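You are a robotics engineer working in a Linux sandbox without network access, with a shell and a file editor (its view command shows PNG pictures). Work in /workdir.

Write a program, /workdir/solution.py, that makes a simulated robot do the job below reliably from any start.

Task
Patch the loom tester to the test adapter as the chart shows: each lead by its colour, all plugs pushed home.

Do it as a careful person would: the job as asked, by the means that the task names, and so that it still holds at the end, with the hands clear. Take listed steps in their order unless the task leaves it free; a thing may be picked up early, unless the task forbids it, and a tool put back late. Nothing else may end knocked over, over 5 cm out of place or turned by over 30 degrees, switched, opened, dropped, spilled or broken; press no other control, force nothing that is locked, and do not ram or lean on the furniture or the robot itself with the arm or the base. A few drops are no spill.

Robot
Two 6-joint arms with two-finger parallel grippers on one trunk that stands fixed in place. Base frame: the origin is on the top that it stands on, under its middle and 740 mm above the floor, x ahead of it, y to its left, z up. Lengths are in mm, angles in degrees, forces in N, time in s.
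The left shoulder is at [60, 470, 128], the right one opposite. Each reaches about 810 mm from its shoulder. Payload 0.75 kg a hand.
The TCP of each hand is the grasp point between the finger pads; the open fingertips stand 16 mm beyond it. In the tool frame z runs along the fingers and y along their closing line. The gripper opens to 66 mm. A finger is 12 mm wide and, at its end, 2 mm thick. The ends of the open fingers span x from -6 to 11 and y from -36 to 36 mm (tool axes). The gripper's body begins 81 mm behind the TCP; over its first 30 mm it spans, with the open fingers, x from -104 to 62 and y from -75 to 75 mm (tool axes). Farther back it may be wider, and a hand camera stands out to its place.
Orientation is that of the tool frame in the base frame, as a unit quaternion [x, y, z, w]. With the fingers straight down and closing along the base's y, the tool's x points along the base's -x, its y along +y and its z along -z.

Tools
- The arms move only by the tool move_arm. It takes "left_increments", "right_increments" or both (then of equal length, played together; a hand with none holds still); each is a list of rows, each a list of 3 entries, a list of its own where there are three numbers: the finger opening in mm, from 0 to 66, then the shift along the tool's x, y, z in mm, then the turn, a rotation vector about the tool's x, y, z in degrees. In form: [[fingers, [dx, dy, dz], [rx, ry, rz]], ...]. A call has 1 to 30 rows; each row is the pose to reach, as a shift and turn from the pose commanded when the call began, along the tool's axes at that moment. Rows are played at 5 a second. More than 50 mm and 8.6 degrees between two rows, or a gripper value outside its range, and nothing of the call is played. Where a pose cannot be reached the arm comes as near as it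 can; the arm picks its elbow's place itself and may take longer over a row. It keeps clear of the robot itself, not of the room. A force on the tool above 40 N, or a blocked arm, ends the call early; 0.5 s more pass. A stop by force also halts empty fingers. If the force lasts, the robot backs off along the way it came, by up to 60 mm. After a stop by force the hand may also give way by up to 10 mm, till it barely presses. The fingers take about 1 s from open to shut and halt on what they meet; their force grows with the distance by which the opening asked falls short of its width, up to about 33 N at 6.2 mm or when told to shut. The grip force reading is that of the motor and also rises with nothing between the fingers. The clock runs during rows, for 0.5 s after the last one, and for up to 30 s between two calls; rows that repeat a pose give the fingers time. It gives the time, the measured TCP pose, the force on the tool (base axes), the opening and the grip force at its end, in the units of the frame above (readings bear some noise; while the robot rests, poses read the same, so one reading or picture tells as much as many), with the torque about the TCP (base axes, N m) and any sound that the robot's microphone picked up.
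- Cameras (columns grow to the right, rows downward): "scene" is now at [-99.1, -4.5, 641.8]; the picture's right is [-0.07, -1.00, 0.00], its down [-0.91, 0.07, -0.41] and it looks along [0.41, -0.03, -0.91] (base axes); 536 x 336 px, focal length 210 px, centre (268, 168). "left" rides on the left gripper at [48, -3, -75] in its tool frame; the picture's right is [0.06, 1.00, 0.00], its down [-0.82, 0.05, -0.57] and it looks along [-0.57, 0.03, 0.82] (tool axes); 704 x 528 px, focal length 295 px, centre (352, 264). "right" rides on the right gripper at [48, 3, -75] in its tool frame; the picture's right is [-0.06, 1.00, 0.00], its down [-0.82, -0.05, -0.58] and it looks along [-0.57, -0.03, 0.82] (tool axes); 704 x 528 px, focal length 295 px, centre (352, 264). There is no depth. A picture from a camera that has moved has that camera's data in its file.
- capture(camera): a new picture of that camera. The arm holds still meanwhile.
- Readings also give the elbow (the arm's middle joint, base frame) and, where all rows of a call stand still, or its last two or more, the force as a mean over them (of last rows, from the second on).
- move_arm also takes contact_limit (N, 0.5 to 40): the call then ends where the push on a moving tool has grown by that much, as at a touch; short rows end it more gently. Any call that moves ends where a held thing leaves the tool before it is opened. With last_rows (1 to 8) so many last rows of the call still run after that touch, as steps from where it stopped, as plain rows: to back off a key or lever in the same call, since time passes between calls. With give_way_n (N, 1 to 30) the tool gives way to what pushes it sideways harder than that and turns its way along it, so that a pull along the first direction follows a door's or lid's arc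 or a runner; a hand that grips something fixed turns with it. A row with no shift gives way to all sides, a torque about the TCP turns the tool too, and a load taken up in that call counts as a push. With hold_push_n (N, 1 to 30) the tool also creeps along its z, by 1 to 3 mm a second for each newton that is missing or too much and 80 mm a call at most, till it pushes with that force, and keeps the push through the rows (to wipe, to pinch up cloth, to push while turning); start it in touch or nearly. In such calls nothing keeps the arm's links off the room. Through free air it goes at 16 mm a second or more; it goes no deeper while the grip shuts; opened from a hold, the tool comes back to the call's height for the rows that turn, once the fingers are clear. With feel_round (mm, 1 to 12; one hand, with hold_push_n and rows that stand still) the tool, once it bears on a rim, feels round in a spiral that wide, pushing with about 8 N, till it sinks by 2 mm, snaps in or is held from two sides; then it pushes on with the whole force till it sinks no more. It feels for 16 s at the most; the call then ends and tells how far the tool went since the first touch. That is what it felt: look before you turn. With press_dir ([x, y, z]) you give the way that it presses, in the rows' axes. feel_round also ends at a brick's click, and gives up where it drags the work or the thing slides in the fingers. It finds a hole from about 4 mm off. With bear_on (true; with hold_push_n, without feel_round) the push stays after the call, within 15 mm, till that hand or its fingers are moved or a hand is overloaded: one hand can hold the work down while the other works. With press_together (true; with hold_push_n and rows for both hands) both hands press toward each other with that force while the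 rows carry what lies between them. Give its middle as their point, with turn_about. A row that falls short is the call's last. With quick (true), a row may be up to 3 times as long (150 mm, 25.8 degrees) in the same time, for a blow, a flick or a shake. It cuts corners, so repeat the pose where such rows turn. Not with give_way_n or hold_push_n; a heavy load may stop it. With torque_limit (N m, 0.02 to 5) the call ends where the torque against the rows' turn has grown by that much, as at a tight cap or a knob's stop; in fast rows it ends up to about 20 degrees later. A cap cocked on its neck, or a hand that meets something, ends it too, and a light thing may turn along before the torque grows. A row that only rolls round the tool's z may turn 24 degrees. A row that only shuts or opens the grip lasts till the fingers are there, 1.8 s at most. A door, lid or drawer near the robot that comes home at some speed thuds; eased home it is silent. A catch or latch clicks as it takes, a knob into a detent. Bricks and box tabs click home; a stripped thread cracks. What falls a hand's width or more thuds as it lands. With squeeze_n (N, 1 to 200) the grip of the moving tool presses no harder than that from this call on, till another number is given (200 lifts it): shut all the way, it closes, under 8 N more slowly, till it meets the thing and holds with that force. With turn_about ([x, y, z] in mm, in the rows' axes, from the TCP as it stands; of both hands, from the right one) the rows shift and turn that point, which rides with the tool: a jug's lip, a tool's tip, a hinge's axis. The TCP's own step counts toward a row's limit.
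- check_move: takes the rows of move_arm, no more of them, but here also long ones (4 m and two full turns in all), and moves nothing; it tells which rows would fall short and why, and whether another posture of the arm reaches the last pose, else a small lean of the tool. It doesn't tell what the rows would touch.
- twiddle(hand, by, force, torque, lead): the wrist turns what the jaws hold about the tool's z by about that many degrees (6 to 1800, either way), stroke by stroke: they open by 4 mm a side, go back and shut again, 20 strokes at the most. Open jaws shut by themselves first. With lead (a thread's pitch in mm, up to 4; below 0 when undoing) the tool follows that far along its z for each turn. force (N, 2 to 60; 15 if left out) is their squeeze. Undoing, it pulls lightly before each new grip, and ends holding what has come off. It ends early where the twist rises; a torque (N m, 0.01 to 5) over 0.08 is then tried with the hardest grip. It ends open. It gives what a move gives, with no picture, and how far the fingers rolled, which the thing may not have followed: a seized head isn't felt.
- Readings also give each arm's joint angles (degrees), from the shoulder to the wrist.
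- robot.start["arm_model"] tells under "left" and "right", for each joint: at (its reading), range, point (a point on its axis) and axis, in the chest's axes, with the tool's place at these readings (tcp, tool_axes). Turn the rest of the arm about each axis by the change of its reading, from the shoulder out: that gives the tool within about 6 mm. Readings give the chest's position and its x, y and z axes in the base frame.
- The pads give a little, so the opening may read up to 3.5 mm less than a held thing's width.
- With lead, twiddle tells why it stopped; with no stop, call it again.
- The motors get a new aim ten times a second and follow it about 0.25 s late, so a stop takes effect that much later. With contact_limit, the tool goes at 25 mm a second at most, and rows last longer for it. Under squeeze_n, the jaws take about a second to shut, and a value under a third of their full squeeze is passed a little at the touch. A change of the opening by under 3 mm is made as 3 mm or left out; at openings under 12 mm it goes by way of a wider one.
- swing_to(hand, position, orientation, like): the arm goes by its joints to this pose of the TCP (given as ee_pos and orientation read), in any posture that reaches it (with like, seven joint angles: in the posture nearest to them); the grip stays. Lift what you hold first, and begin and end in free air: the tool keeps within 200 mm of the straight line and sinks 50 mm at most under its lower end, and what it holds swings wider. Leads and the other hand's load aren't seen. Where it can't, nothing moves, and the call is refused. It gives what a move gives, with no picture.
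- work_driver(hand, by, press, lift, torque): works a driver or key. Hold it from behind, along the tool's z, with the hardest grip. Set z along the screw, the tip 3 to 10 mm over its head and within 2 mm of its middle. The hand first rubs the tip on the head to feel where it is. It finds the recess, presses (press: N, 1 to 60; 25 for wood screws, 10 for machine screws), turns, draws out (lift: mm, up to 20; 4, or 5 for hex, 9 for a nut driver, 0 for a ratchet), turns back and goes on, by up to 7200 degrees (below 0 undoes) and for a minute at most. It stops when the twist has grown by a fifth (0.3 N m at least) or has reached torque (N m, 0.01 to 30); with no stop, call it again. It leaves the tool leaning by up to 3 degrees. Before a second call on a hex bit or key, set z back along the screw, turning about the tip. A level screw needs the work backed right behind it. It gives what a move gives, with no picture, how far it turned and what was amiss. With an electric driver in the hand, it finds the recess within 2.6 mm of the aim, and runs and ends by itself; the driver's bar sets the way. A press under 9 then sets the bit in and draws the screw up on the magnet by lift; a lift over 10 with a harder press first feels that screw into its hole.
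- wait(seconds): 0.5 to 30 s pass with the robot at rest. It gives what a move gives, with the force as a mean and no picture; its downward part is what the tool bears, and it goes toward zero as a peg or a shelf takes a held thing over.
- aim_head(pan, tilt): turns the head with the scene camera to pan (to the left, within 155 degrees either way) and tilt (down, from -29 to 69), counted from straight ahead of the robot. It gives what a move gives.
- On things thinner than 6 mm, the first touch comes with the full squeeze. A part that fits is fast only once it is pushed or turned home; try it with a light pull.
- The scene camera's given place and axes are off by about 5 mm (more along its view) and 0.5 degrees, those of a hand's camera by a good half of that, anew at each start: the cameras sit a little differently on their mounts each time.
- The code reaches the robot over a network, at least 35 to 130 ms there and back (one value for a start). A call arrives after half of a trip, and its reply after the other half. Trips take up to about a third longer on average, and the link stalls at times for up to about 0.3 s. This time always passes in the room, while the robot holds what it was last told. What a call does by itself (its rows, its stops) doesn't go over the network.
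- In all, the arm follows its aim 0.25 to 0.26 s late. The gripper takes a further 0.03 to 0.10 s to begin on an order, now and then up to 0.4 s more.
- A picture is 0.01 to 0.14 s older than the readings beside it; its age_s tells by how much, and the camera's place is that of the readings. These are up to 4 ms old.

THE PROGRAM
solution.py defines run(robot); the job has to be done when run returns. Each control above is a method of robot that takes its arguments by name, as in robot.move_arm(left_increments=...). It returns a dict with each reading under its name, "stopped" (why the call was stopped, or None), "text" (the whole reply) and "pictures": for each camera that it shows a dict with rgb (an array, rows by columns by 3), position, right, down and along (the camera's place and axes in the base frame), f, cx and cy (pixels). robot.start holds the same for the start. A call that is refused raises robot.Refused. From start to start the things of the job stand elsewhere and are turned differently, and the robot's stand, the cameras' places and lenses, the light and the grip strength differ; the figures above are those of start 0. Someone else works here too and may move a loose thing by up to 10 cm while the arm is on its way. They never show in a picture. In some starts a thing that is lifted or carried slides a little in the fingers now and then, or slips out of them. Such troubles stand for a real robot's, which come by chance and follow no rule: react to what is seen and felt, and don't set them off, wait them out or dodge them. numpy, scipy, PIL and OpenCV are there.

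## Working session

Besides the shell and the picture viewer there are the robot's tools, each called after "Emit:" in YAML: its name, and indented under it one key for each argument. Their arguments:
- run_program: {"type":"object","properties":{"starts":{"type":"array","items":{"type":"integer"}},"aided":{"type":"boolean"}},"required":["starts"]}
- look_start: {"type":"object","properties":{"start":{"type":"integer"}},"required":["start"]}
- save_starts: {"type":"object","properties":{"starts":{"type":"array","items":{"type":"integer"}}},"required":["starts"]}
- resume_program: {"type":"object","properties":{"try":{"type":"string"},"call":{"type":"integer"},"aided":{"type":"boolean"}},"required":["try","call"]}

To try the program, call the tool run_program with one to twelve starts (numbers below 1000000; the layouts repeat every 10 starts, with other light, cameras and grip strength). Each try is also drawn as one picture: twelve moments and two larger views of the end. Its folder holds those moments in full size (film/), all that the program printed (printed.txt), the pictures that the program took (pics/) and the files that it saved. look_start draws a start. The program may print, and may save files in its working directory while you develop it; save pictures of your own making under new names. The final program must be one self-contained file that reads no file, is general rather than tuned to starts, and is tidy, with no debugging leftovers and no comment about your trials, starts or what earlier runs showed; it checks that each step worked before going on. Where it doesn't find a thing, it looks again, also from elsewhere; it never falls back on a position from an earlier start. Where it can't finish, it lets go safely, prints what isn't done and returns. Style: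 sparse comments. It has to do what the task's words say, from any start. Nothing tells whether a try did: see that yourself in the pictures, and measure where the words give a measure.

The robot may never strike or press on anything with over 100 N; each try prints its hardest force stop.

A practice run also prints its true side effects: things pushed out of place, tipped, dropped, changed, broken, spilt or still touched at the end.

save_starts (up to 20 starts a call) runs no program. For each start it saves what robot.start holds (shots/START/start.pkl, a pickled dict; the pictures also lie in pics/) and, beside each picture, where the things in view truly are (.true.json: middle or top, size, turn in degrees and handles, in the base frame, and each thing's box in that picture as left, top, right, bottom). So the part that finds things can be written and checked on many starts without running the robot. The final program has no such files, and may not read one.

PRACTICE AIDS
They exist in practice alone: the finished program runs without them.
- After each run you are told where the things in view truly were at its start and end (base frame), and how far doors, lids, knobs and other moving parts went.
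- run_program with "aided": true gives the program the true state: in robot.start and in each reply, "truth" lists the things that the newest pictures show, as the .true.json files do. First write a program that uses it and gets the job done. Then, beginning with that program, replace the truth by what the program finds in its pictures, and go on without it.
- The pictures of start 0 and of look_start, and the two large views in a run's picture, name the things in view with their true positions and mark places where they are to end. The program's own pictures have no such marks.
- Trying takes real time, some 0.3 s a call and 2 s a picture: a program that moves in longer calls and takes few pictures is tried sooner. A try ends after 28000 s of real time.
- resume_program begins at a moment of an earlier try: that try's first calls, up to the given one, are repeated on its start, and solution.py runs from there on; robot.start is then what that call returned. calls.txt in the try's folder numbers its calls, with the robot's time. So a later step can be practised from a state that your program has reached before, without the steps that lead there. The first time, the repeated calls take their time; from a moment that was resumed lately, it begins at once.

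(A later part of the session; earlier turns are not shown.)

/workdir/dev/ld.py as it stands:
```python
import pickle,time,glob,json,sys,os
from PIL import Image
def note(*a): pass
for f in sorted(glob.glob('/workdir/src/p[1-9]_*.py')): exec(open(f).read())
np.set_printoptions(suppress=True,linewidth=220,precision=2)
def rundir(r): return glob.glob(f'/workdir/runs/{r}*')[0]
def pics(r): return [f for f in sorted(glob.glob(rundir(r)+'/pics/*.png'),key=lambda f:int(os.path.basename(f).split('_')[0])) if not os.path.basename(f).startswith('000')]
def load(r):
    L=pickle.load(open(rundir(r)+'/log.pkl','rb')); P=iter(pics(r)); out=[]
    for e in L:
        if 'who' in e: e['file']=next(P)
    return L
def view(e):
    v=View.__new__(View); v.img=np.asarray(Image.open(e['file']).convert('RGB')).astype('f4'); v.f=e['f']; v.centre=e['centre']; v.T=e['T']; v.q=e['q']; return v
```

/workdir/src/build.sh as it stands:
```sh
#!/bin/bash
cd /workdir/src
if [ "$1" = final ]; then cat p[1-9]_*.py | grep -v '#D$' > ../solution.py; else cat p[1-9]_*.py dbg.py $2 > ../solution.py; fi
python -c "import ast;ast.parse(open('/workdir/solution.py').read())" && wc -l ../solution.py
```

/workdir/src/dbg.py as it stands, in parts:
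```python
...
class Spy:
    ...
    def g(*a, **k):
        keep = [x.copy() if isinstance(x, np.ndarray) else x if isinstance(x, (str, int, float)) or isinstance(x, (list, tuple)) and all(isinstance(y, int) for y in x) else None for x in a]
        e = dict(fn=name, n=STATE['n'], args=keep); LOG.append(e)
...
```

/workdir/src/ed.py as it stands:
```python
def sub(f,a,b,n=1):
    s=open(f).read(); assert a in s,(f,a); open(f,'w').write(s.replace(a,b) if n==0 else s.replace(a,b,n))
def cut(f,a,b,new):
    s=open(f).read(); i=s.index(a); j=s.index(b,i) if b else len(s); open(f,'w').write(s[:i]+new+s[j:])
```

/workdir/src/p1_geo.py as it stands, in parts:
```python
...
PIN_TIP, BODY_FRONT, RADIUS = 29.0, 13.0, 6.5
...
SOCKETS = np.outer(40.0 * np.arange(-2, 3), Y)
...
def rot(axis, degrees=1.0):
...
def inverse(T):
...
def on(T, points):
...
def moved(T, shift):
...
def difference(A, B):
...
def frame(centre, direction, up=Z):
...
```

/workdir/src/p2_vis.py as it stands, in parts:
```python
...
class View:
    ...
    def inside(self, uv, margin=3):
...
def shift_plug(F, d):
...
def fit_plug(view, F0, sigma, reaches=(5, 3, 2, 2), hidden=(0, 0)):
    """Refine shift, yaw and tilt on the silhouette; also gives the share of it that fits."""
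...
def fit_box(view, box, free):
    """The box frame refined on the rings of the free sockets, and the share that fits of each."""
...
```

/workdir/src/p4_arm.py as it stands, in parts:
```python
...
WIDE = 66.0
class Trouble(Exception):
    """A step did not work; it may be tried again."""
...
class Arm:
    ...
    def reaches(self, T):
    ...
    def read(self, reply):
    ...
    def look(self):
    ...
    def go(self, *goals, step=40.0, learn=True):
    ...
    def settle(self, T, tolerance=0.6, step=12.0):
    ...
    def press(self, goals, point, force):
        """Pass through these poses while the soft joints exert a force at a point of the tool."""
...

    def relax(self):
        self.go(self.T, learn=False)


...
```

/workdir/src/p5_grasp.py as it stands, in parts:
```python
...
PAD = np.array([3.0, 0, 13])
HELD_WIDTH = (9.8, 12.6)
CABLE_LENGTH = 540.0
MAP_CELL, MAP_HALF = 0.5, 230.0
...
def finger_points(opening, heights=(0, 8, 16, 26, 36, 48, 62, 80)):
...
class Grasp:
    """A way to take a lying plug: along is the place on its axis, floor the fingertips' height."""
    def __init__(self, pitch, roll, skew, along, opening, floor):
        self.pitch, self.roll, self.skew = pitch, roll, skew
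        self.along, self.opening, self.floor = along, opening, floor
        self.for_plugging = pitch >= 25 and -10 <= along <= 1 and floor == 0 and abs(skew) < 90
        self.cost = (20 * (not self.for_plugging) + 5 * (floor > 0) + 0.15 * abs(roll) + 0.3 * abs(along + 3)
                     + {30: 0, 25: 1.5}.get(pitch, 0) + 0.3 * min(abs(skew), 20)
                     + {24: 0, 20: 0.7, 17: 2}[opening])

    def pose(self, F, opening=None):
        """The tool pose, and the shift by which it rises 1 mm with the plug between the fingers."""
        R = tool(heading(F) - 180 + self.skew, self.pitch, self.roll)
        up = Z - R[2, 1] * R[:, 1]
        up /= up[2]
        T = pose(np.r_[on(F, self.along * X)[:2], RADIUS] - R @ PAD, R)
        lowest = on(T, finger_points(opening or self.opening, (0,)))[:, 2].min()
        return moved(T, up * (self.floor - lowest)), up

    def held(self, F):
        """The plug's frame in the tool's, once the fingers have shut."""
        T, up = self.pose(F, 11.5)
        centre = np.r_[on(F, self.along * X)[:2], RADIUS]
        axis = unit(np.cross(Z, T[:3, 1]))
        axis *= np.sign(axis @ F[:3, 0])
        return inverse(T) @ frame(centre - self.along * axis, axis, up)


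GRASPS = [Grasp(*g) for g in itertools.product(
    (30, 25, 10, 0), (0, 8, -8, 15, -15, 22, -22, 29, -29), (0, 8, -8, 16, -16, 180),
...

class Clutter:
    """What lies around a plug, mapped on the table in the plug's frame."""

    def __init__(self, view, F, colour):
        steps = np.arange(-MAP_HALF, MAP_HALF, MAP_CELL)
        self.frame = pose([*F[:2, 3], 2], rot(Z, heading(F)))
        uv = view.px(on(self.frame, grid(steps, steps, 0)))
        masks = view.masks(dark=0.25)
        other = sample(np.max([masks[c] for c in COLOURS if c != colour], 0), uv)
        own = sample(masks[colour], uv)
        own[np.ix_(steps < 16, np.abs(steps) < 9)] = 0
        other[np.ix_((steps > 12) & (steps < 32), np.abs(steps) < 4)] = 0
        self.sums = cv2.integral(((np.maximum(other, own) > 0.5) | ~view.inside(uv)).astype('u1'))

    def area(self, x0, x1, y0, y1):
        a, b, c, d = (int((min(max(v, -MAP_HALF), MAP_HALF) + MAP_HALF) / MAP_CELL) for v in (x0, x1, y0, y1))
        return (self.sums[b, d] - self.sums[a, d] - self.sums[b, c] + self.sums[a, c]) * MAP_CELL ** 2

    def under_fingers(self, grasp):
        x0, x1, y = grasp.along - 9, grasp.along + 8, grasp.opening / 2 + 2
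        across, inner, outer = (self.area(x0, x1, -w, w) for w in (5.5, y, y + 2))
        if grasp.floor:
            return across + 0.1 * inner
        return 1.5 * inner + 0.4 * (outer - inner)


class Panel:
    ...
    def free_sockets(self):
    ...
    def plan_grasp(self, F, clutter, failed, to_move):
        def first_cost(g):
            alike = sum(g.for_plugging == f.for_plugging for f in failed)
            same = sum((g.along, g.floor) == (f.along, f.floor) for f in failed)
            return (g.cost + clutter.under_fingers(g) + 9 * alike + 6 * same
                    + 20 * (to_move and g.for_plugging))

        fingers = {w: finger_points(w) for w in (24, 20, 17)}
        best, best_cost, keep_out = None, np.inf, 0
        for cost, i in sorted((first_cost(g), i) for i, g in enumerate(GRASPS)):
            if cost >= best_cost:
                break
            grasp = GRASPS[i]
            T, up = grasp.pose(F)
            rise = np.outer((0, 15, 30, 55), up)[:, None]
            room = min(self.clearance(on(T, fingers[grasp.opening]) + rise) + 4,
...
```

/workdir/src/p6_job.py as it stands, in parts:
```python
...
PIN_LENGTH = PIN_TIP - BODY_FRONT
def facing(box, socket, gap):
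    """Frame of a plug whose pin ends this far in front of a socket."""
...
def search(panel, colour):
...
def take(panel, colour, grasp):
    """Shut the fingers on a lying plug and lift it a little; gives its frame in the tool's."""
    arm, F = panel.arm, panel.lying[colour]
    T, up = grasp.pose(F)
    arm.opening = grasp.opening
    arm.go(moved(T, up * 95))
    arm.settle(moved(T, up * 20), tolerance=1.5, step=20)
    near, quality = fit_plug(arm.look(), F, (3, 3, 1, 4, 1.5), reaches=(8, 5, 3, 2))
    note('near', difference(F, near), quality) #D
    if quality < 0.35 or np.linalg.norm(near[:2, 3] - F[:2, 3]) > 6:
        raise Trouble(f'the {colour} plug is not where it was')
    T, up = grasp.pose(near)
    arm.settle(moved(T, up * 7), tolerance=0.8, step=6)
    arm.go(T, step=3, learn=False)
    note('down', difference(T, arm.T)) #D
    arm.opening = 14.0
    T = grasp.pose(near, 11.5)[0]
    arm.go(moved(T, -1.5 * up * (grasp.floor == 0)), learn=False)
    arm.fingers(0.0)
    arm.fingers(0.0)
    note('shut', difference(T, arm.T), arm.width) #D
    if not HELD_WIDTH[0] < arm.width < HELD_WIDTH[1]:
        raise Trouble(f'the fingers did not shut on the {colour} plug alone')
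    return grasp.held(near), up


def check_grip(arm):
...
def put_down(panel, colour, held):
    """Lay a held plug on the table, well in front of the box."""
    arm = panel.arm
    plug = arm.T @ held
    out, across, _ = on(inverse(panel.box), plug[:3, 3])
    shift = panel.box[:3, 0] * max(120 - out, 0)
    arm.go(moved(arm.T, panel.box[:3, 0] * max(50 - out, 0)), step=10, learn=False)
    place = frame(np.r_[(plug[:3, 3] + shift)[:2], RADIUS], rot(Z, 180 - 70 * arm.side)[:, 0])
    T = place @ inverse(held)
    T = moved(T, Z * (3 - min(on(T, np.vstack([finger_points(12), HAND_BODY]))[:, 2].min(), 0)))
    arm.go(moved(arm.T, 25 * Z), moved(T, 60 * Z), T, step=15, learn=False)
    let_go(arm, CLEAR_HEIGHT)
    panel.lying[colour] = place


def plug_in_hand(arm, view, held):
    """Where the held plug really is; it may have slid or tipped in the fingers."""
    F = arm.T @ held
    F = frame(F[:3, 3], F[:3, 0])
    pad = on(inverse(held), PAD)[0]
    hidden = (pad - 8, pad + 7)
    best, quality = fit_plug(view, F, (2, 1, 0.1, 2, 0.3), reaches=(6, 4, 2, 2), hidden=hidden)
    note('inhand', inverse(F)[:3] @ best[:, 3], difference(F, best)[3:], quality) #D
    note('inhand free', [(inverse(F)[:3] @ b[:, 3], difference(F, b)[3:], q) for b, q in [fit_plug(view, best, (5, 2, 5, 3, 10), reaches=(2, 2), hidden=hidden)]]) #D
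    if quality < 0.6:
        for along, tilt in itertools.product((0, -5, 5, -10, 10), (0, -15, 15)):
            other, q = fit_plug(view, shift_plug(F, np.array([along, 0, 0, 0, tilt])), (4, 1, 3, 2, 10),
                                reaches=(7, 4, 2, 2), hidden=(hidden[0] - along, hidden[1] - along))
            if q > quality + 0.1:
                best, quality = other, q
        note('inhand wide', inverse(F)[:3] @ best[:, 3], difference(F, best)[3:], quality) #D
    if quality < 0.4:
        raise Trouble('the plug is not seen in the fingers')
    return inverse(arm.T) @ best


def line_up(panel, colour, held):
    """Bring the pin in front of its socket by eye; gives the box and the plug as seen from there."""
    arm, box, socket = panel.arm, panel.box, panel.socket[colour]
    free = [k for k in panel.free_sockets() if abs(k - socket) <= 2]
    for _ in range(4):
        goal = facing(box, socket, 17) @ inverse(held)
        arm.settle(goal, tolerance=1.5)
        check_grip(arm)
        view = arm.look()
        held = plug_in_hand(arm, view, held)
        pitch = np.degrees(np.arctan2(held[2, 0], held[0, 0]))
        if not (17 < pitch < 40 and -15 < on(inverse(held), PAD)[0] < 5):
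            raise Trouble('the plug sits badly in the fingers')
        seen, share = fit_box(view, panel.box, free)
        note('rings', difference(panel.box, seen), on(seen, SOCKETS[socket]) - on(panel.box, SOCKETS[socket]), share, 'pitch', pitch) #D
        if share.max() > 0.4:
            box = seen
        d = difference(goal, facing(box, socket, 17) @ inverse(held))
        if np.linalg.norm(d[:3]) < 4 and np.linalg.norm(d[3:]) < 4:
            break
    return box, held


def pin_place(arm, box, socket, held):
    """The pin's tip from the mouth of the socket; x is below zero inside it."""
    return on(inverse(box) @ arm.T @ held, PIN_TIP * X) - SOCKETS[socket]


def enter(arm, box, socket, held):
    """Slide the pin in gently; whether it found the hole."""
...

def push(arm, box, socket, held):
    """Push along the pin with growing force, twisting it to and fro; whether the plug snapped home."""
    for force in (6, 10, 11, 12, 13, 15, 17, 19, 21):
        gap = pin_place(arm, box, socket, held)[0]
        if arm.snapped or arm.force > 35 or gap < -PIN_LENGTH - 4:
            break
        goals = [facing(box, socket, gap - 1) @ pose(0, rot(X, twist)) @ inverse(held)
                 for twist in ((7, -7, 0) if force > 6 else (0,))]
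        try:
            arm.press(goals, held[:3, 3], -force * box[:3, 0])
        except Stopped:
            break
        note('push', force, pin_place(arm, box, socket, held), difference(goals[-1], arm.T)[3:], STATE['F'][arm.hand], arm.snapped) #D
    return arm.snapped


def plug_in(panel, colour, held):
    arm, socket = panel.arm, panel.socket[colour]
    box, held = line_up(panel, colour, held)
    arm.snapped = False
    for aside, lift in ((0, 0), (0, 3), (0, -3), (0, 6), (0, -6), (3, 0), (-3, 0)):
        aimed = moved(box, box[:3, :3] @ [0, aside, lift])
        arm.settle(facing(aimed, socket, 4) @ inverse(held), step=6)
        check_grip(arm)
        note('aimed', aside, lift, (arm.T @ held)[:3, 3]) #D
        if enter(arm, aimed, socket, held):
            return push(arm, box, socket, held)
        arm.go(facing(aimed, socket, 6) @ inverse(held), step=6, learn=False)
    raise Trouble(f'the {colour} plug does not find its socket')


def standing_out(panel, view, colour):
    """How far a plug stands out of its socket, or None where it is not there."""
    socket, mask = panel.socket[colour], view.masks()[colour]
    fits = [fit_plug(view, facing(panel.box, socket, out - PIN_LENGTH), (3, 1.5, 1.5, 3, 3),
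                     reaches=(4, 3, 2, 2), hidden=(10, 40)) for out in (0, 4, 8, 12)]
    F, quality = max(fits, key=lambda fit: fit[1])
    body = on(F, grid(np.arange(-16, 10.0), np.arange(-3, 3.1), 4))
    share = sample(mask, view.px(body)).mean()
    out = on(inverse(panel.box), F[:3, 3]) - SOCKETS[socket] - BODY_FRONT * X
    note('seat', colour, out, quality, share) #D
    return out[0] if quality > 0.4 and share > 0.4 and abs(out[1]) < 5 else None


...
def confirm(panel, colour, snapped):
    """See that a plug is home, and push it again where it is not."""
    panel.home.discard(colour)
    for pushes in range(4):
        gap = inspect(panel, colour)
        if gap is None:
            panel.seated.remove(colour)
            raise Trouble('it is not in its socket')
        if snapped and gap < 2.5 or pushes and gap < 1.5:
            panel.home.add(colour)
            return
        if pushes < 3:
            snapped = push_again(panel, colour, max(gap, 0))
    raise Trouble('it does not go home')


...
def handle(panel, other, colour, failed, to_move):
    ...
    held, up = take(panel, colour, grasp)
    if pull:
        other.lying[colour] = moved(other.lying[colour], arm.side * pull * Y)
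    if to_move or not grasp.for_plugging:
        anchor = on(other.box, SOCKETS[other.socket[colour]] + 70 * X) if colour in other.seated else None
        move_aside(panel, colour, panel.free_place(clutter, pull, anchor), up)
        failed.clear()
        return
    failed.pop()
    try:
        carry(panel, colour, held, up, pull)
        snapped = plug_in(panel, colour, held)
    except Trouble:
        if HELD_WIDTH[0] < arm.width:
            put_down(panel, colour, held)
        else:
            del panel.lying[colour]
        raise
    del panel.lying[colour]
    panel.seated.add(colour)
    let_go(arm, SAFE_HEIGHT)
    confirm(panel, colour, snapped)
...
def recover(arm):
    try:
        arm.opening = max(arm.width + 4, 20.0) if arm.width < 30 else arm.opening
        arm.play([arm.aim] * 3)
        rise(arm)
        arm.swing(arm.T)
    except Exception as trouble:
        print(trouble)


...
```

View /workdir/pics/m.png

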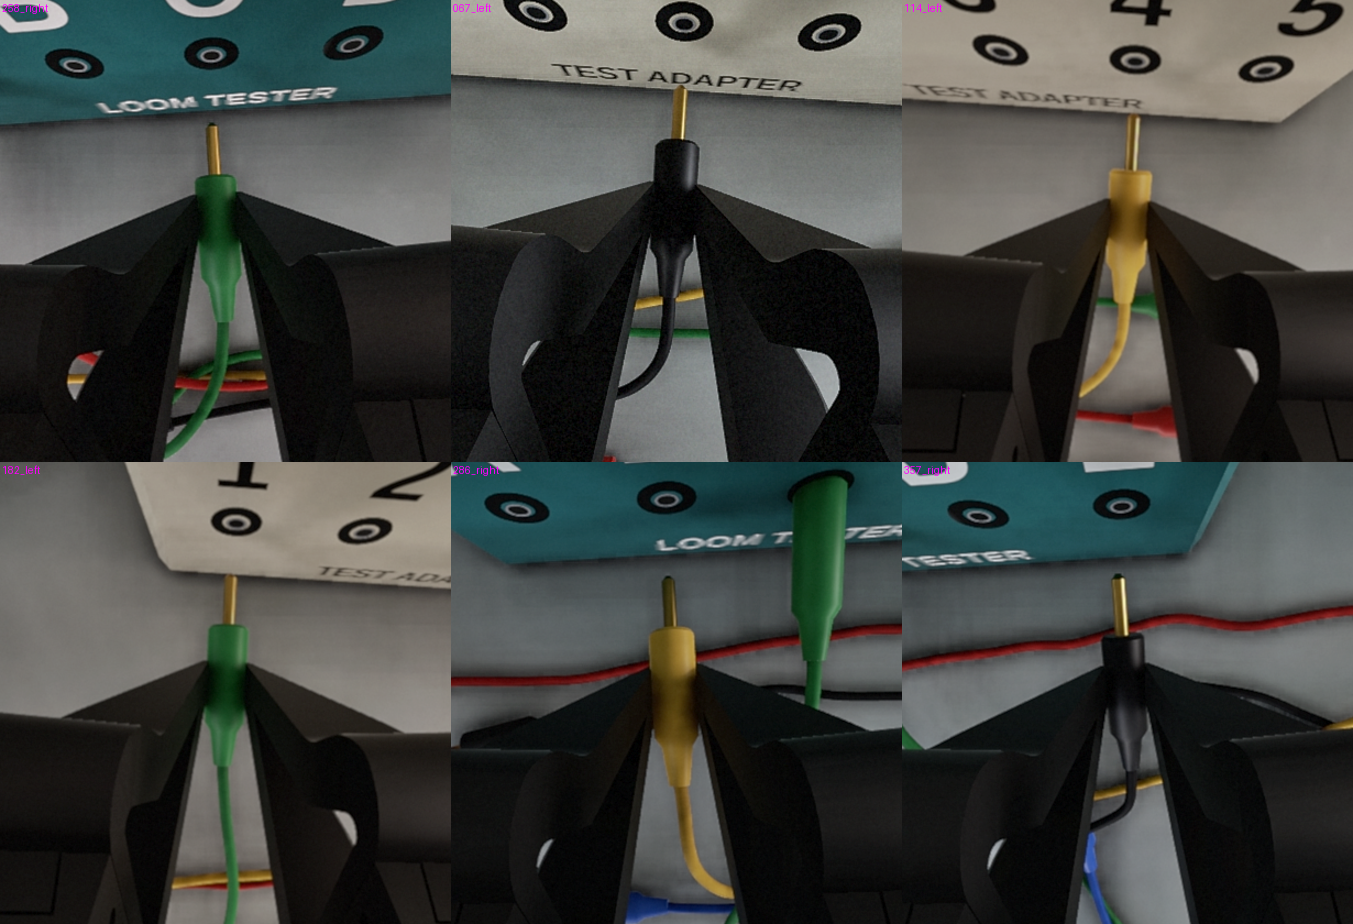

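```bash
cd /workdir && cat > dev/inh2.py <<'E'
exec(open('/workdir/dev/ld.py').read())
R=pickle.load(open('dev/inh.pkl','rb'))
out=[]
for r in R:
    lk=r['look']; v=view(lk); F=lk['tool']@r['prior']; F=frame(F[:3,3],F[:3,0])
    pad=on(inverse(r['prior']),PAD)[0]; hidden=(pad-8,pad+7)
    res=[]
    for tilt in (0,-7,7,-14,14):
        F0=shift_plug(F,np.array([0,0,np.radians(tilt)*(5-pad),0,tilt]))
        a,q=fit_plug(v,F0,(2,1,0.1,2,0.3),reaches=(6,4,2,2),hidden=hidden)
        b,qb=fit_plug(v,a,(2,1,1,2,6),reaches=(3,2,2),hidden=hidden)
        P=inverse(r['box'])@b; A=inverse(r['box'])@a
        res.append((q,qb,np.degrees(np.arcsin(P[2,0])),P[2,3],A[2,3],np.degrees(np.arcsin(A[2,0]))))
    res=np.array(res); r['alt']=res
    k=res[:,1].argmax(); tt=90-r['tilt']
    out.append((tt,res[0,5],res[k,2],r['true'][2],res[0,4],res[k,3],abs(float(r['g']['roll'])),res[0,0],res[k,1]))
    if abs(tt)>2 or abs(res[k,2]-res[0,5])>3: print(r['run'][-7:],r['n'],lk['colour'],'true',tt,r['true'][2],'tight q',res[:,0],'free q',res[:,1],'tilt',res[:,2].round(1),'z %.1f'%res[k,3])
o=np.array(out); np.save('dev/inh2.npy',o)
print('tilt err free',np.mean(o[:,2]-o[:,0]),np.std(o[:,2]-o[:,0]))
m=np.abs(o[:,0])<3
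for lo,hi in ((0,1),(7,16),(21,30)):
    k=m&(o[:,6]>=lo)&(o[:,6]<=hi)
    tipt=o[k,3]+29*np.radians(o[k,0]); a=o[k,4]+29*np.radians(o[k,1])-tipt; b=o[k,5]+29*np.radians(o[k,2])-tipt
    print(lo,k.sum(),'tight tip err %.2f %.2f'%(a.mean(),a.std()),'free %.2f %.2f'%(b.mean(),b.std()),'mix %.2f %.2f'%(((a+b)/2).mean(),((a+b)/2).std()))
E
python dev/inh2.py
```

```text
_start0 55 red true -2 -1.0 tight q [0.75 0.8  0.63 0.68 0.57] free q [0.73 0.77 0.75 0.75 0.76] tilt [ 2.2 -3.4  2.2 -4.4  2.5] z -0.6
_start0 87 red true 0 -1.0 tight q [0.81 0.84 0.61 0.8  0.46] free q [0.85 0.88 0.82 0.84 0.66] tilt [ -4.2  -4.1  -1.5 -10.5   4.2] z -1.1
_start0 329 black true -1 0.0 tight q [0.87 0.85 0.77 0.77 0.55] free q [0.91 0.94 0.9  0.92 0.73] tilt [ 1.7 -3.1  1.9 -3.6  5.5] z -1.2
_start0 381 yellow true 0 0.0 tight q [0.78 0.79 0.65 0.71 0.43] free q [0.79 0.76 0.71 0.78 0.69] tilt [-4.7 -4.5  1.9 -8.5  6.3] z 0.5
_start0 412 green true 0 -2.0 tight q [0.9  0.85 0.74 0.76 0.55] free q [0.92 0.9  0.9  0.93 0.85] tilt [-1.2 -3.6  0.1 -4.9  1.5] z -3.8
_start0 473 blue true 0 0.0 tight q [0.9  0.87 0.68 0.81 0.39] free q [0.92 0.92 0.9  0.91 0.7 ] tilt [-3.9 -3.9 -0.9 -4.8  6. ] z -0.5
_start0 509 blue true 0 0.0 tight q [0.82 0.85 0.73 0.76 0.55] free q [0.9  0.9  0.87 0.92 0.7 ] tilt [-0.9 -3.7 -0.3 -4.4  5.5] z -2.3
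_start0 619 green true 9 2.0 tight q [0.65 0.84 0.35 0.78 0.42] free q [0.83 0.83 0.85 0.85 0.69] tilt [-8.7 -8.7 -8.5 -8.8 -2.5] z 0.5
_start1 175 green true 0 -1.0 tight q [0.81 0.83 0.61 0.78 0.48] free q [0.81 0.83 0.78 0.81 0.71] tilt [ 0.4 -3.9  0.5 -7.   2.9] z -1.1
_start1 209 green true -1 -1.0 tight q [0.88 0.81 0.74 0.76 0.48] free q [0.89 0.87 0.88 0.89 0.76] tilt [ 0.3 -2.7  0.6 -3.5  4.2] z -2.3
_start1 241 red true 0 -1.0 tight q [0.82 0.84 0.63 0.79 0.48] free q [0.82 0.81 0.79 0.82 0.77] tilt [-0.4 -4.3 -0.2 -9.   2.2] z -2.6
_start3 104 yellow true 0 -1.0 tight q [0.66 0.7  0.51 0.75 0.37] free q [0.72 0.74 0.7  0.74 0.55] tilt [ -4.2  -3.8  -3.  -11.7   7.2] z -1.2
_start3 156 green true 0 -2.0 tight q [0.8  0.79 0.68 0.69 0.51] free q [0.85 0.85 0.85 0.86 0.76] tilt [-0.7 -3.2 -0.6 -4.1  1.1] z -3.1
_start3 191 black true 0 0.0 tight q [0.89 0.88 0.67 0.77 0.42] free q [0.89 0.88 0.83 0.91 0.72] tilt [ 0.4 -3.   2.  -5.3  6.4] z -0.8
_start3 250 yellow true 0 -2.0 tight q [0.81 0.79 0.58 0.77 0.45] free q [0.77 0.81 0.76 0.78 0.76] tilt [ 0.9 -4.2  1.1 -9.4  3.2] z -2.0
_start3 284 red true 1 -1.0 tight q [0.88 0.88 0.54 0.84 0.37] free q [0.9  0.9  0.86 0.83 0.64] tilt [-1.4 -5.1 -1.1 -7.3  4.6] z -1.9
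_start3 322 red true 0 -1.0 tight q [0.88 0.85 0.74 0.74 0.45] free q [0.91 0.93 0.92 0.88 0.78] tilt [-2.6 -3.1 -0.3 -5.1  4.4] z -2.4
_start4 191 yellow true 0 0.0 tight q [0.76 0.81 0.65 0.69 0.51] free q [0.85 0.91 0.69 0.81 0.76] tilt [-0.7 -4.5  3.6 -7.5  4.6] z 0.1
_start4 386 red true 0 -1.0 tight q [0.82 0.84 0.64 0.74 0.45] free q [0.78 0.88 0.87 0.82 0.88] tilt [-0.3 -3.8 -0.1 -8.1  1.7] z -2.1
start12 91 yellow true -14 -3.0 tight q [0.61 0.67 0.81 0.69 0.8 ] free q [0.85 0.68 0.83 0.71 0.81] tilt [ 10.1  -3.4  10.3 -11.   11. ] z -1.3
start15 334 blue true -1 0.0 tight q [0.91 0.87 0.78 0.83 0.54] free q [0.92 0.92 0.91 0.88 0.82] tilt [ 1.2 -3.8  1.5 -8.1  4.9] z -1.7
start16 101 yellow true 0 0.0 tight q [0.73 0.83 0.57 0.84 0.42] free q [0.82 0.86 0.78 0.85 0.63] tilt [ -2.1  -4.7  -1.5 -10.7   5. ] z 0.5
start17 59 yellow true -3 -1.0 tight q [0.89 0.77 0.78 0.73 0.62] free q [0.93 0.91 0.95 0.77 0.75] tilt [ 2.8 -1.   2.5 -7.5  7.2] z -0.2
start17 164 green true -4 -1.0 tight q [0.78 0.65 0.78 0.57 0.53] free q [0.84 0.84 0.89 0.76 0.78] tilt [ 2.2  0.6  3.9 -2.2  7.1] z -0.5
start17 268 yellow true 0 -2.0 tight q [0.82 0.84 0.68 0.86 0.59] free q [0.84 0.85 0.82 0.86 0.69] tilt [-2.1 -3.6 -1.4 -9.7  5.6] z -2.8
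start18 188 green true 0 0.0 tight q [0.8  0.81 0.66 0.73 0.52] free q [0.8  0.84 0.8  0.79 0.79] tilt [ 1.6 -3.9  1.5 -8.1  1.6] z -1.2
start18 248 yellow true 9 1.0 tight q [0.67 0.77 0.5  0.69 0.51] free q [0.82 0.81 0.81 0.81 0.5 ] tilt [-8.9 -8.8 -8.9 -8.8 12.3] z -0.1
start18 314 black true -14 -2.0 tight q [0.64 0.59 0.67 0.59 0.66] free q [0.7  0.71 0.82 0.64 0.82] tilt [-1.6 -1.7 12.5 -4.9 14.2] z -0.4
tilt err free -0.6444129440703108 5.228927151776657
0 54 tight tip err 0.24 0.65 free -0.98 1.65 mix -0.37 0.99
7 19 tight tip err 0.68 0.59 free -0.61 1.57 mix 0.03 0.87
21 21 tight tip err 1.35 0.78 free 0.22 2.07 mix 0.78 1.19
```

```bash
cd /workdir && cat runs/019*/printed.txt runs/020*/printed.txt | grep -E "aimed|enter" | python -c "
import sys,re,collections
seq=[];cur=None
for l in sys.stdin:
    if 'aimed' in l: cur=[]; seq.append(cur)
    else: cur.append(float(re.search(r'\[ *([-\d.]+)',l[l.index('enter'):]).group(1)))
c=collections.Counter(tuple(round(x) for x in s) for s in seq)
print(sorted(c.items()))
"; python - <<'E'
exec(open('/workdir/dev/ld.py').read())
st=pickle.load(open('/workdir/shots/0/start.pkl','rb')); print(st['arm_model']['right']['range'])
E
```

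```text
[((-5,), 1), ((-4, -8), 1), ((-4, -6), 27), ((-4, -5), 20), ((-4, -4, -5), 1), ((-3, -6), 4), ((-3, -5), 12), ((-3, -4, -6), 2), ((-3, -4, -5), 2), ((-3, -3), 1), ((-3, -3, -3), 1), ((-2, -6), 4), ((-2, -5), 14), ((-2, -4, -8), 1), ((-2, -4, -6), 2), ((-2, -3), 1), ((-2, -2), 4), ((-1, -6), 1), ((-1, -5), 4), ((-1, -4, -5), 1), ((-1, -2), 2), ((-1, -1), 8), ((0, -5), 2), ((0, 0), 1)]
[[-175.0, 175.0], [-104.0, 70.0], [0.0, 0.0], [2.0, 178.0], [-175.0, 175.0], [-105.0, 126.0], [-175.0, 175.0]]
```

```bash
cd /workdir/src && python - <<'E'
from ed import *
f='p5_grasp.py'
cut(f,"        self.for_plugging = pitch >= 25","    def pose(self",'''        self.width = BODY_WIDTH if along < BODY_FRONT else PIN_WIDTH
        self.for_plugging = pitch >= 25 and -10 <= along <= 1 and abs(skew) < 90
        self.cost = (20 * (not self.for_plugging) + (floor > 0) * (HI_COST if self.for_plugging else 5)
                     + 0.15 * abs(roll) + 0.3 * abs(along + 3) + 1.5 * (pitch == 25) + 0.3 * min(abs(skew), 20)
                     + {20: 0.7, 17: 2, 10: 2}.get(opening, 0))

''')
sub(f,"        T, up = self.pose(F, 11.5)\n        centre = np.r_[on(F, self.along * X)[:2], RADIUS]\n","        T, up = self.pose(F, self.width)\n        centre = np.r_[on(F, self.along * X)[:2], RADIUS] - (0.25 + 0.04 * abs(self.roll)) * up\n")
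sub(f,"HELD_WIDTH = (9.8, 12.6)\n","BODY_WIDTH, PIN_WIDTH = 11.4, 2.8\nHI_COST = 15\n")
cut(f,"GRASPS = [","\n\nclass Clutter",'''ROLLS = (0, 8, -8, 15, -15, 22, -22, 29, -29)
GRASPS = [Grasp(*g) for g in itertools.product(
    (30, 25, 10, 0), ROLLS, (0, 8, -8, 16, -16, 180), (-3, 1, -7, -10, 7, -14), (24, 20, 17), (0, 3.5))
    if g[4] >= 17 + 0.37 * (abs(g[2]) % 180) and not (g[5] and g[1])]
GRASPS += [Grasp(pitch, roll, skew, along, opening, 0) for pitch, skew, along in ((0, 0, 26), (25, 180, 22))
           for roll in ROLLS for opening in (14, 10)]
''')
sub(f,"        own[np.ix_(steps < 16, np.abs(steps) < 9)] = 0\n        other[np.ix_((steps > 12) & (steps < 32), np.abs(steps) < 4)] = 0\n        self.sums = cv2.integral(((np.maximum(other, own) > 0.5) | ~view.inside(uv)).astype('u1'))",
"        own[np.ix_(steps < 16, np.abs(steps) < 9)] = 0\n        taken = (np.maximum(other, own) > 0.5) | ~view.inside(uv)\n        taken[np.ix_((steps > 12) & (steps < 32), np.abs(steps) < 4)] = False\n        self.sums = cv2.integral(taken.astype('u1'))")
sub(f,"fingers = {w: finger_points(w) for w in (24, 20, 17)}","fingers = {w: finger_points(w) for w in {g.opening for g in GRASPS}}")

f='p4_arm.py'
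sub(f,"    def relax(self):","    def grips(self, width):\n        return width - 1.7 < self.width < width + 1.2\n\n    def relax(self):")

f='p6_job.py'
sub(f,"    arm.opening = 14.0\n    T = grasp.pose(near, 11.5)[0]\n","    arm.opening = grasp.width + 2.6\n    T = grasp.pose(near, grasp.width)[0]\n")
sub(f,"    if not HELD_WIDTH[0] < arm.width < HELD_WIDTH[1]:\n        raise Trouble(f'the fingers","    if not arm.grips(grasp.width):\n        raise Trouble(f'the fingers")
sub(f,"    if not HELD_WIDTH[0] < arm.width < HELD_WIDTH[1]:","    if not arm.grips(BODY_WIDTH):")
sub(f,"        if HELD_WIDTH[0] < arm.width:","        if arm.width > PIN_WIDTH:")
sub(f,"    failed.pop()\n","")
sub(f,"max(arm.width + 4, 20.0) if arm.width < 30 else arm.opening","min(arm.width + 7, WIDE)")
cut(f,"    place = frame(np.r_[(plug","    T = moved(T, Z * (3",'''    for turn in (60, 30, 0):
        place = pose(np.r_[(plug[:3, 3] + shift)[:2], RADIUS], rot(Z, 180 - turn * arm.side))
        T = place @ inverse(held)
        if arm.reaches(T) and arm.reaches(moved(T, 60 * Z)):
            break
''')
cut(f,"def plug_in_hand(","def line_up(",'''def plug_in_hand(arm, view, held):
    """Where the held plug really is. It is taken to have slid or tipped only where that fits clearly better."""
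    F = arm.T @ held
    pad = on(inverse(held), PAD)[0]

    def fit(along, tilt, sigma):
        start = shift_plug(frame(F[:3, 3], F[:3, 0]), np.array([along, 0, -9 * np.radians(tilt), 0, tilt]))
        return fit_plug(view, start, sigma, reaches=(6, 4, 2, 2), hidden=(pad - along - 8, pad - along + 7))

    best, quality = fit(0, 0, (2, 1, 0.1, 2, 0.3))
    note('inhand', inverse(F)[:3] @ best[:, 3], difference(F, best)[3:], quality) #D
    if quality < 0.8:
        slides = (0,) if quality > 0.55 else (0, -5, 5, -10, 10)
        other, other_quality = max((fit(along, tilt, (2, 1, 1, 2, 6)) for along in slides for tilt in (0, -10, 10, -18, 18)),
                                   key=lambda result: result[1])
        if other_quality > quality + 0.12:
            best, quality = other, other_quality
            note('inhand wide', inverse(F)[:3] @ best[:, 3], difference(F, best)[3:], quality) #D
    if quality < 0.4:
        raise Trouble('the plug is not seen in the fingers')
    return inverse(arm.T) @ best


''')
cut(f,"def line_up(","def pin_place(",'''def line_up(panel, colour, held):
    """Bring the pin in front of its socket by eye; gives the box and the plug as seen from there."""
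    arm, box, socket = panel.arm, panel.box, panel.socket[colour]
    free = [k for k in panel.free_sockets() if abs(k - socket) <= 2]
    for _ in range(4):
        goal = facing(box, socket, 17) @ inverse(held)
        arm.settle(goal, tolerance=1.5)
        check_grip(arm)
        view = arm.look()
        held = plug_in_hand(arm, view, held)
        pitch = np.degrees(np.arctan2(held[2, 0], held[0, 0]))
        if not (13 < pitch < 46 and -15 < on(inverse(held), PAD)[0] < 5):
            raise Trouble('the plug sits badly in the fingers')
        seen, share = fit_box(view, panel.box, free)
        note('rings', difference(panel.box, seen), on(seen, SOCKETS[socket]) - on(panel.box, SOCKETS[socket]), share, 'pitch', pitch) #D
        if share.max() > 0.4:
            box = seen
        d = difference(goal, facing(box, socket, 17) @ inverse(held))
        if np.linalg.norm(d[:3]) < 4 and np.linalg.norm(d[3:]) < 4:
            break
    return box, held


''')
cut(f,"def push(arm,","def standing_out(",'''def push(arm, box, socket, held):
    """Push along the pin with growing force, twisting it to and fro; whether the plug snapped in."""
    for force in (6, 10, 11, 12, 13, 15, 17, 19, 21, 21):
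        gap, past_catch = pin_place(arm, box, socket, held)[0], arm.snapped
        if not past_catch and (arm.force > 35 or gap < -PIN_LENGTH - 4):
            break
        goals = [facing(box, socket, gap - 1) @ pose(0, rot(X, twist)) @ inverse(held)
                 for twist in ((7, -7, 0) if force > 6 or past_catch else (0,))]
        try:
            arm.press(goals, held[:3, 3], -(13 if past_catch else force) * box[:3, 0])
        except Stopped:
            break
        note('push', force, pin_place(arm, box, socket, held), difference(goals[-1], arm.T)[3:], STATE['F'][arm.hand], arm.snapped and not past_catch) #D
        if past_catch:
            break
    return arm.snapped


def plug_in(panel, colour, held):
    """Find the socket's hole with the pin, and push the plug in; whether it snapped."""
    arm, socket = panel.arm, panel.socket[colour]
    arm.snapped = False
    for aside, lift in ((0, 0), (0, 2.5), (0, -2.5), (0, 5), (0, -5), (2.5, 0), (-2.5, 0)):
        box, held = line_up(panel, colour, held)
        aimed = moved(box, box[:3, :3] @ [0, aside, lift])
        arm.settle(facing(aimed, socket, 4) @ inverse(held), step=6)
        check_grip(arm)
        note('aimed', aside, lift, (arm.T @ held)[:3, 3]) #D
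        if enter(arm, aimed, socket, held):
            return push(arm, box, socket, held)
        arm.go(facing(aimed, socket, 6) @ inverse(held), step=6, learn=False)
    raise Trouble(f'the {colour} plug does not find its socket')


''')
sub(f,"if snapped and gap < 2.5 or pushes and gap < 1.5:","if (snapped or pushes) and gap < 1.8:")
E
cat > ../dev/inh3.py <<'E'
exec(open('/workdir/dev/ld.py').read())
R=pickle.load(open('/workdir/dev/inh.pkl','rb')); errs=[]
class A: pass
for r in R:
    a=A(); a.T=r['look']['tool']; v=view(r['look']); pr=r['prior'].copy(); pr[:3,3]-=pr[:3,2]*(0.25+0.04*abs(float(r['g']['roll'])))
    P=inverse(r['box'])@a.T@plug_in_hand(a,v,pr); e=on(P,29*X)[2]-r['true'][2]-29*np.radians(r['tilt']-90); errs.append(e)
    if abs(e)>1.6: print(r['run'][-7:],r['n'],r['look']['colour'],r['tilt'],'%.1f %.1f'%(np.degrees(np.arcsin(P[2,0])),e))
print(np.mean(errs),np.std(errs))
E
python ../dev/inh3.py
```

```text
start17 59 yellow 93 0.2 -2.1
start17 232 red 92 0.1 -1.6
start18 314 black 104 0.1 -5.9
-0.30330167846408396 0.8140588443314091
```

```bash
cd /workdir && cat > dev/inh4.py <<'E'
exec(open('/workdir/dev/ld.py').read())
R=pickle.load(open('/workdir/dev/inh.pkl','rb')); G=[]
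for r in R:
    T=r['look']['tool']; v=view(r['look']); held=r['prior'].copy(); held[:3,3]-=held[:3,2]*(0.25+0.04*abs(float(r['g']['roll'])))
    F=T@held; pad=on(inverse(held),PAD)[0]
    def fit(along,tilt,sigma):
        start = shift_plug(frame(F[:3, 3], F[:3, 0]), np.array([along, 0, -9 * np.radians(tilt), 0, tilt]))
        b,q=fit_plug(v, start, sigma, reaches=(6, 4, 2, 2), hidden=(pad - along - 8, pad - along + 7))
        return q,np.degrees(np.arcsin((inverse(r['box'])@b)[2,0]))
    q0=fit(0,0,(2,1,.1,2,.3))[0]
    c=np.array([fit(0,t,(2,1,1,2,6)) for t in (0,-10,10,-18,18)]); k=c[:,0].argmax()
    if abs(c[k,1])>4.5 or abs(r['tilt']-90)>2: print(r['run'][-7:],r['n'],r['look']['colour'],r['tilt']-90,'%.2f'%q0,'gain %.2f'%(c[k,0]-q0),c[:,0],c[:,1].round(1))
    G.append(c[k,0]-q0)
print(np.sort(G)[-15:])
E
python dev/inh4.py
```

```text
_start0 123 yellow 1 0.78 gain 0.08 [0.8  0.84 0.78 0.85 0.77] [ 0.3 -5.2  0.7 -6.   1.2]
_start0 381 yellow 0 0.74 gain 0.07 [0.75 0.81 0.63 0.82 0.69] [-4.2 -5.1 -0.2 -5.6 -1. ]
_start0 619 green -9 0.64 gain 0.21 [0.84 0.84 0.85 0.84 0.85] [-8.7 -8.9 -8.3 -9.1 -8. ]
_start1 119 yellow 0 0.79 gain 0.09 [0.87 0.87 0.8  0.89 0.79] [-0.1 -0.6  0.4 -5.9  0.6]
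_start1 175 green 0 0.85 gain -0.03 [0.78 0.81 0.74 0.82 0.72] [ 0.5 -0.4  1.1 -6.1  1.1]
_start1 241 red 0 0.81 gain 0.02 [0.81 0.82 0.79 0.83 0.82] [-0.4 -1.4  0.1 -9.2  0.5]
_start3 53 green 0 0.82 gain 0.04 [0.85 0.85 0.83 0.86 0.82] [-0.3 -0.9  0.2 -4.6  0.4]
_start3 104 yellow 0 0.69 gain 0.07 [0.72 0.76 0.75 0.75 0.74] [ -3.7  -6.6  -3.2 -15.7  -2.7]
start12 91 yellow 14 0.60 gain 0.19 [0.78 0.6  0.73 0.64 0.79] [ 10.2   1.7  11.3 -13.8  11.6]
start12 291 black 0 0.92 gain -0.00 [0.91 0.91 0.86 0.91 0.83] [-4.4 -4.7 -2.9 -5.1 -2.4]
start16 69 yellow 1 0.76 gain 0.14 [0.86 0.9  0.8  0.83 0.8 ] [ -4.2  -4.8  -3.5 -11.8  -0.5]
start16 101 yellow 0 0.74 gain 0.12 [0.81 0.86 0.7  0.83 0.74] [-3.2 -4.8 -2.2 -6.2 -2.1]
start17 59 yellow 3 0.85 gain 0.10 [0.85 0.95 0.81 0.88 0.82] [ 2.8  1.3  2.9 -2.1  3.1]
start17 164 green 4 0.79 gain 0.07 [0.84 0.83 0.86 0.85 0.85] [1.5 2.  2.1 1.6 2.9]
start18 248 yellow -9 0.67 gain 0.15 [0.81 0.81 0.81 0.81 0.79] [-8.8 -9.1 -8.5 -9.3 -8. ]
start18 314 black 14 0.71 gain 0.10 [0.81 0.71 0.8  0.58 0.79] [  9.3  -2.4  10.3 -10.4  10.7]
start18 411 blue 0 0.84 gain 0.00 [0.84 0.84 0.83 0.81 0.76] [-4.3 -4.7 -3.5 -5.2 -1.9]
[0.09 0.09 0.1  0.1  0.1  0.11 0.11 0.11 0.11 0.12 0.12 0.14 0.15 0.19 0.21]
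```

```bash
cd /workdir/src && python - <<'E'
from ed import *
sub('p6_job.py',"        if other_quality > quality + 0.12:\n","        tipped = abs(other[2, 0] - F[2, 0]) > np.radians(7)\n        if other_quality > quality + (0.08 if tipped else 0.18):\n")
sub('p6_job.py',"    F = arm.T @ held\n    pad = on(inverse(held), PAD)[0]\n\n    def fit","    F = arm.T @ held\n    pad = on(inverse(held), PAD)[0]\n\n    def fit")
sub('p5_grasp.py',"HI_COST = 15","HI_COST = -3")
E
python ../dev/inh3.py; ./build.sh
```

```text
start17 59 yellow 93 0.2 -2.1
start17 232 red 92 0.1 -1.6
start18 314 black 104 9.3 -2.1
-0.2522653773783084 0.6105143498770133
1444 ../solution.py
```

Emit:
run_program:
  starts: [28,20]
  aided: true

```text
start 28: the program ran to its end; ended at 736 s after 523 calls; force stops 0; side effects: none; picture: runs/021_start28/film.png
truly, at the start (base frame, mm): red patch lead middle [137.0, -71.0, 2.0]; red plug middle [158.0, -370.0, 7.0], turned 4.0 degrees; yellow patch lead middle [140.0, -22.0, 3.0]; yellow plug middle [153.0, 273.0, 6.0], turned 6.0 degrees; green patch lead middle [208.0, -91.0, 3.0]; green plug middle [224.0, -390.0, 7.0], turned -175.0 degrees; green plug middle [179.0, 205.0, 7.0], turned 33.0 degrees; blue patch lead middle [187.0, 129.0, 3.0]; blue plug middle [228.0, 425.0, 7.0], turned 176.0 degrees; black patch lead middle [181.0, 1.0, 3.0]; black plug middle [164.0, -297.0, 7.0], turned -4.0 degrees; black plug middle [196.0, 300.0, 7.0], turned -180.0 degrees
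truly, at the end (base frame, mm): red patch lead middle [230.0, -54.0, 19.0]; red plug middle [123.0, -260.0, 45.0], turned 90.0 degrees; red plug middle [123.0, 140.0, 45.0], turned 90.0 degrees; yellow patch lead middle [226.0, -2.0, 16.0]; yellow plug middle [123.0, -220.0, 45.0], turned 91.0 degrees; yellow plug middle [123.0, 220.0, 45.0], turned -89.0 degrees; green patch lead middle [266.0, -35.0, 20.0]; green plug middle [123.0, -180.0, 45.0], turned 90.0 degrees; green plug middle [123.0, 100.0, 45.0], turned 89.0 degrees; blue patch lead middle [228.0, 42.0, 21.0]; blue plug middle [123.0, -140.0, 45.0], turned -91.0 degrees; blue plug middle [123.0, 260.0, 45.0], turned 90.0 degrees; black patch lead middle [262.0, 16.0, 20.0]; black plug middle [123.0, -100.0, 45.0], turned -91.0 degrees; black plug middle [123.0, 180.0, 45.0], turned 89.0 degrees

start 20: the program ran to its end; ended at 649 s after 456 calls; force stops 0; side effects: none; picture: runs/021_start20/film.png
truly, at the start (base frame, mm): red patch lead middle [161.0, -136.0, 2.0]; red plug middle [208.0, -428.0, 7.0], turned 179.0 degrees; yellow patch lead middle [137.0, -54.0, 3.0]; yellow plug middle [129.0, -352.0, 6.0], turned -2.0 degrees; yellow plug middle [148.0, 245.0, 6.0], turned 178.0 degrees; green patch lead middle [187.0, -85.0, 4.0]; green plug middle [161.0, -382.0, 6.0], turned -9.0 degrees; green plug middle [207.0, 213.0, 7.0], turned 161.0 degrees; blue patch lead middle [313.0, -60.0, 2.0]; blue plug middle [320.0, -359.0, 7.0], turned 0.0 degrees; blue plug middle [306.0, 239.0, 7.0], turned -178.0 degrees; black patch lead middle [206.0, 58.0, 2.0]; black plug middle [248.0, -238.0, 7.0], turned -170.0 degrees; black plug middle [163.0, 354.0, 7.0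], turned 8.0 degrees
truly, at the end (base frame, mm): red patch lead middle [231.0, -42.0, 18.0]; red plug middle [123.0, -260.0, 45.0], turned 92.0 degrees; red plug middle [123.0, 140.0, 45.0], turned -89.0 degrees; yellow patch lead middle [219.0, -14.0, 18.0]; yellow plug middle [123.0, -220.0, 45.0], turned -91.0 degrees; yellow plug middle [123.0, 220.0, 45.0], turned -89.0 degrees; green patch lead middle [229.0, -45.0, 19.0]; green plug middle [123.0, -180.0, 45.0], turned 89.0 degrees; green plug middle [123.0, 100.0, 45.0], turned 90.0 degrees; blue patch lead middle [243.0, 59.0, 19.0]; blue plug middle [123.0, -140.0, 45.0], turned 91.0 degrees; blue plug middle [123.0, 260.0, 45.0], turned 92.0 degrees; black patch lead middle [238.0, 38.0, 17.0]; black plug middle [123.0, -100.0, 45.0], turned 91.0 degrees; black plug middle [123.0, 180.0, 45.0], turned 90.0 degrees
```

```bash
cd /workdir && python dev/dig.py 021; python dev/inh.py 021
```

```text
021_start20 35:Lred pull113 g(30,29,0,1,17) F11 | 74:Rred F13 | 110:Lyel pull28 g(30,22,0,-3,24) F13 | 144:Ryel g(25,-29,0,1,24) F13 | 184:Lgre pull68 g(30,0,0,1,17,hi) F13 | 222:Rgre g(30,0,-16,-3,24,hi) F11 | 265:Rbla pull33 F11 | 300:Lbla g(30,15,0,-3,24) F13 | 339:Rblu F11 | 372:Lblu miss miss F12 | final | All ten plugs are home. | calls 456 robot s 648.5 cpu 59
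021_start28 46:Lred pull50 g(0,29,0,26,10) move(50.25,-60) | 65:Rbla g(30,0,-16,-10,24,hi) F10 | 97:Lgre pull71 g(30,0,8,-10,20,hi) F11 | 132:Ryel g(0,-15,0,26,10) move(20,85) | 154:Rblu pull103 g(0,-29,0,26,10) move(102.96,80) | 170:Lbla F12 | 205:Lred g(0,8,0,26,14) move(0,-20) | 224:Lyel g(25,29,0,-10,24) F11 | 255:Rblu g(30,-8,0,-3,24) F12 | 288:Rred g(0,-8,0,26,14) move(40,90) | 309:Rgre F11 | 344:Lblu F13 | 382:Ryel F15 | 424:Rred F11 | 451:Lred miss miss F11 | final | All ten plugs are home. | calls 523 robot s 735.6 cpu 68
start20 401 l blue 30 0 -3 err [-1.21  0.   -2.59] tilt true 90 err -0.1 miss 2
start20 411 l blue 30 0 -3 err [-1.05 -0.4  -2.33] tilt true 90 err 0.1 miss 1
start20 419 l blue 30 0 -3 err [-0.45 -0.24 -2.54] tilt true 91 err -1.2 miss 0
start28 471 l red 30 0 -3 err [-0.84 -0.44 -1.65] tilt true 95 err -5.1 miss 2
start28 479 l red 30 0 -3 err [-0.43  0.15 -2.1 ] tilt true 95 err -5.1 miss 1
start28 487 l red 30 0 -3 err [-0.3   0.12 -2.02] tilt true 95 err -4.8 miss 0
24
```

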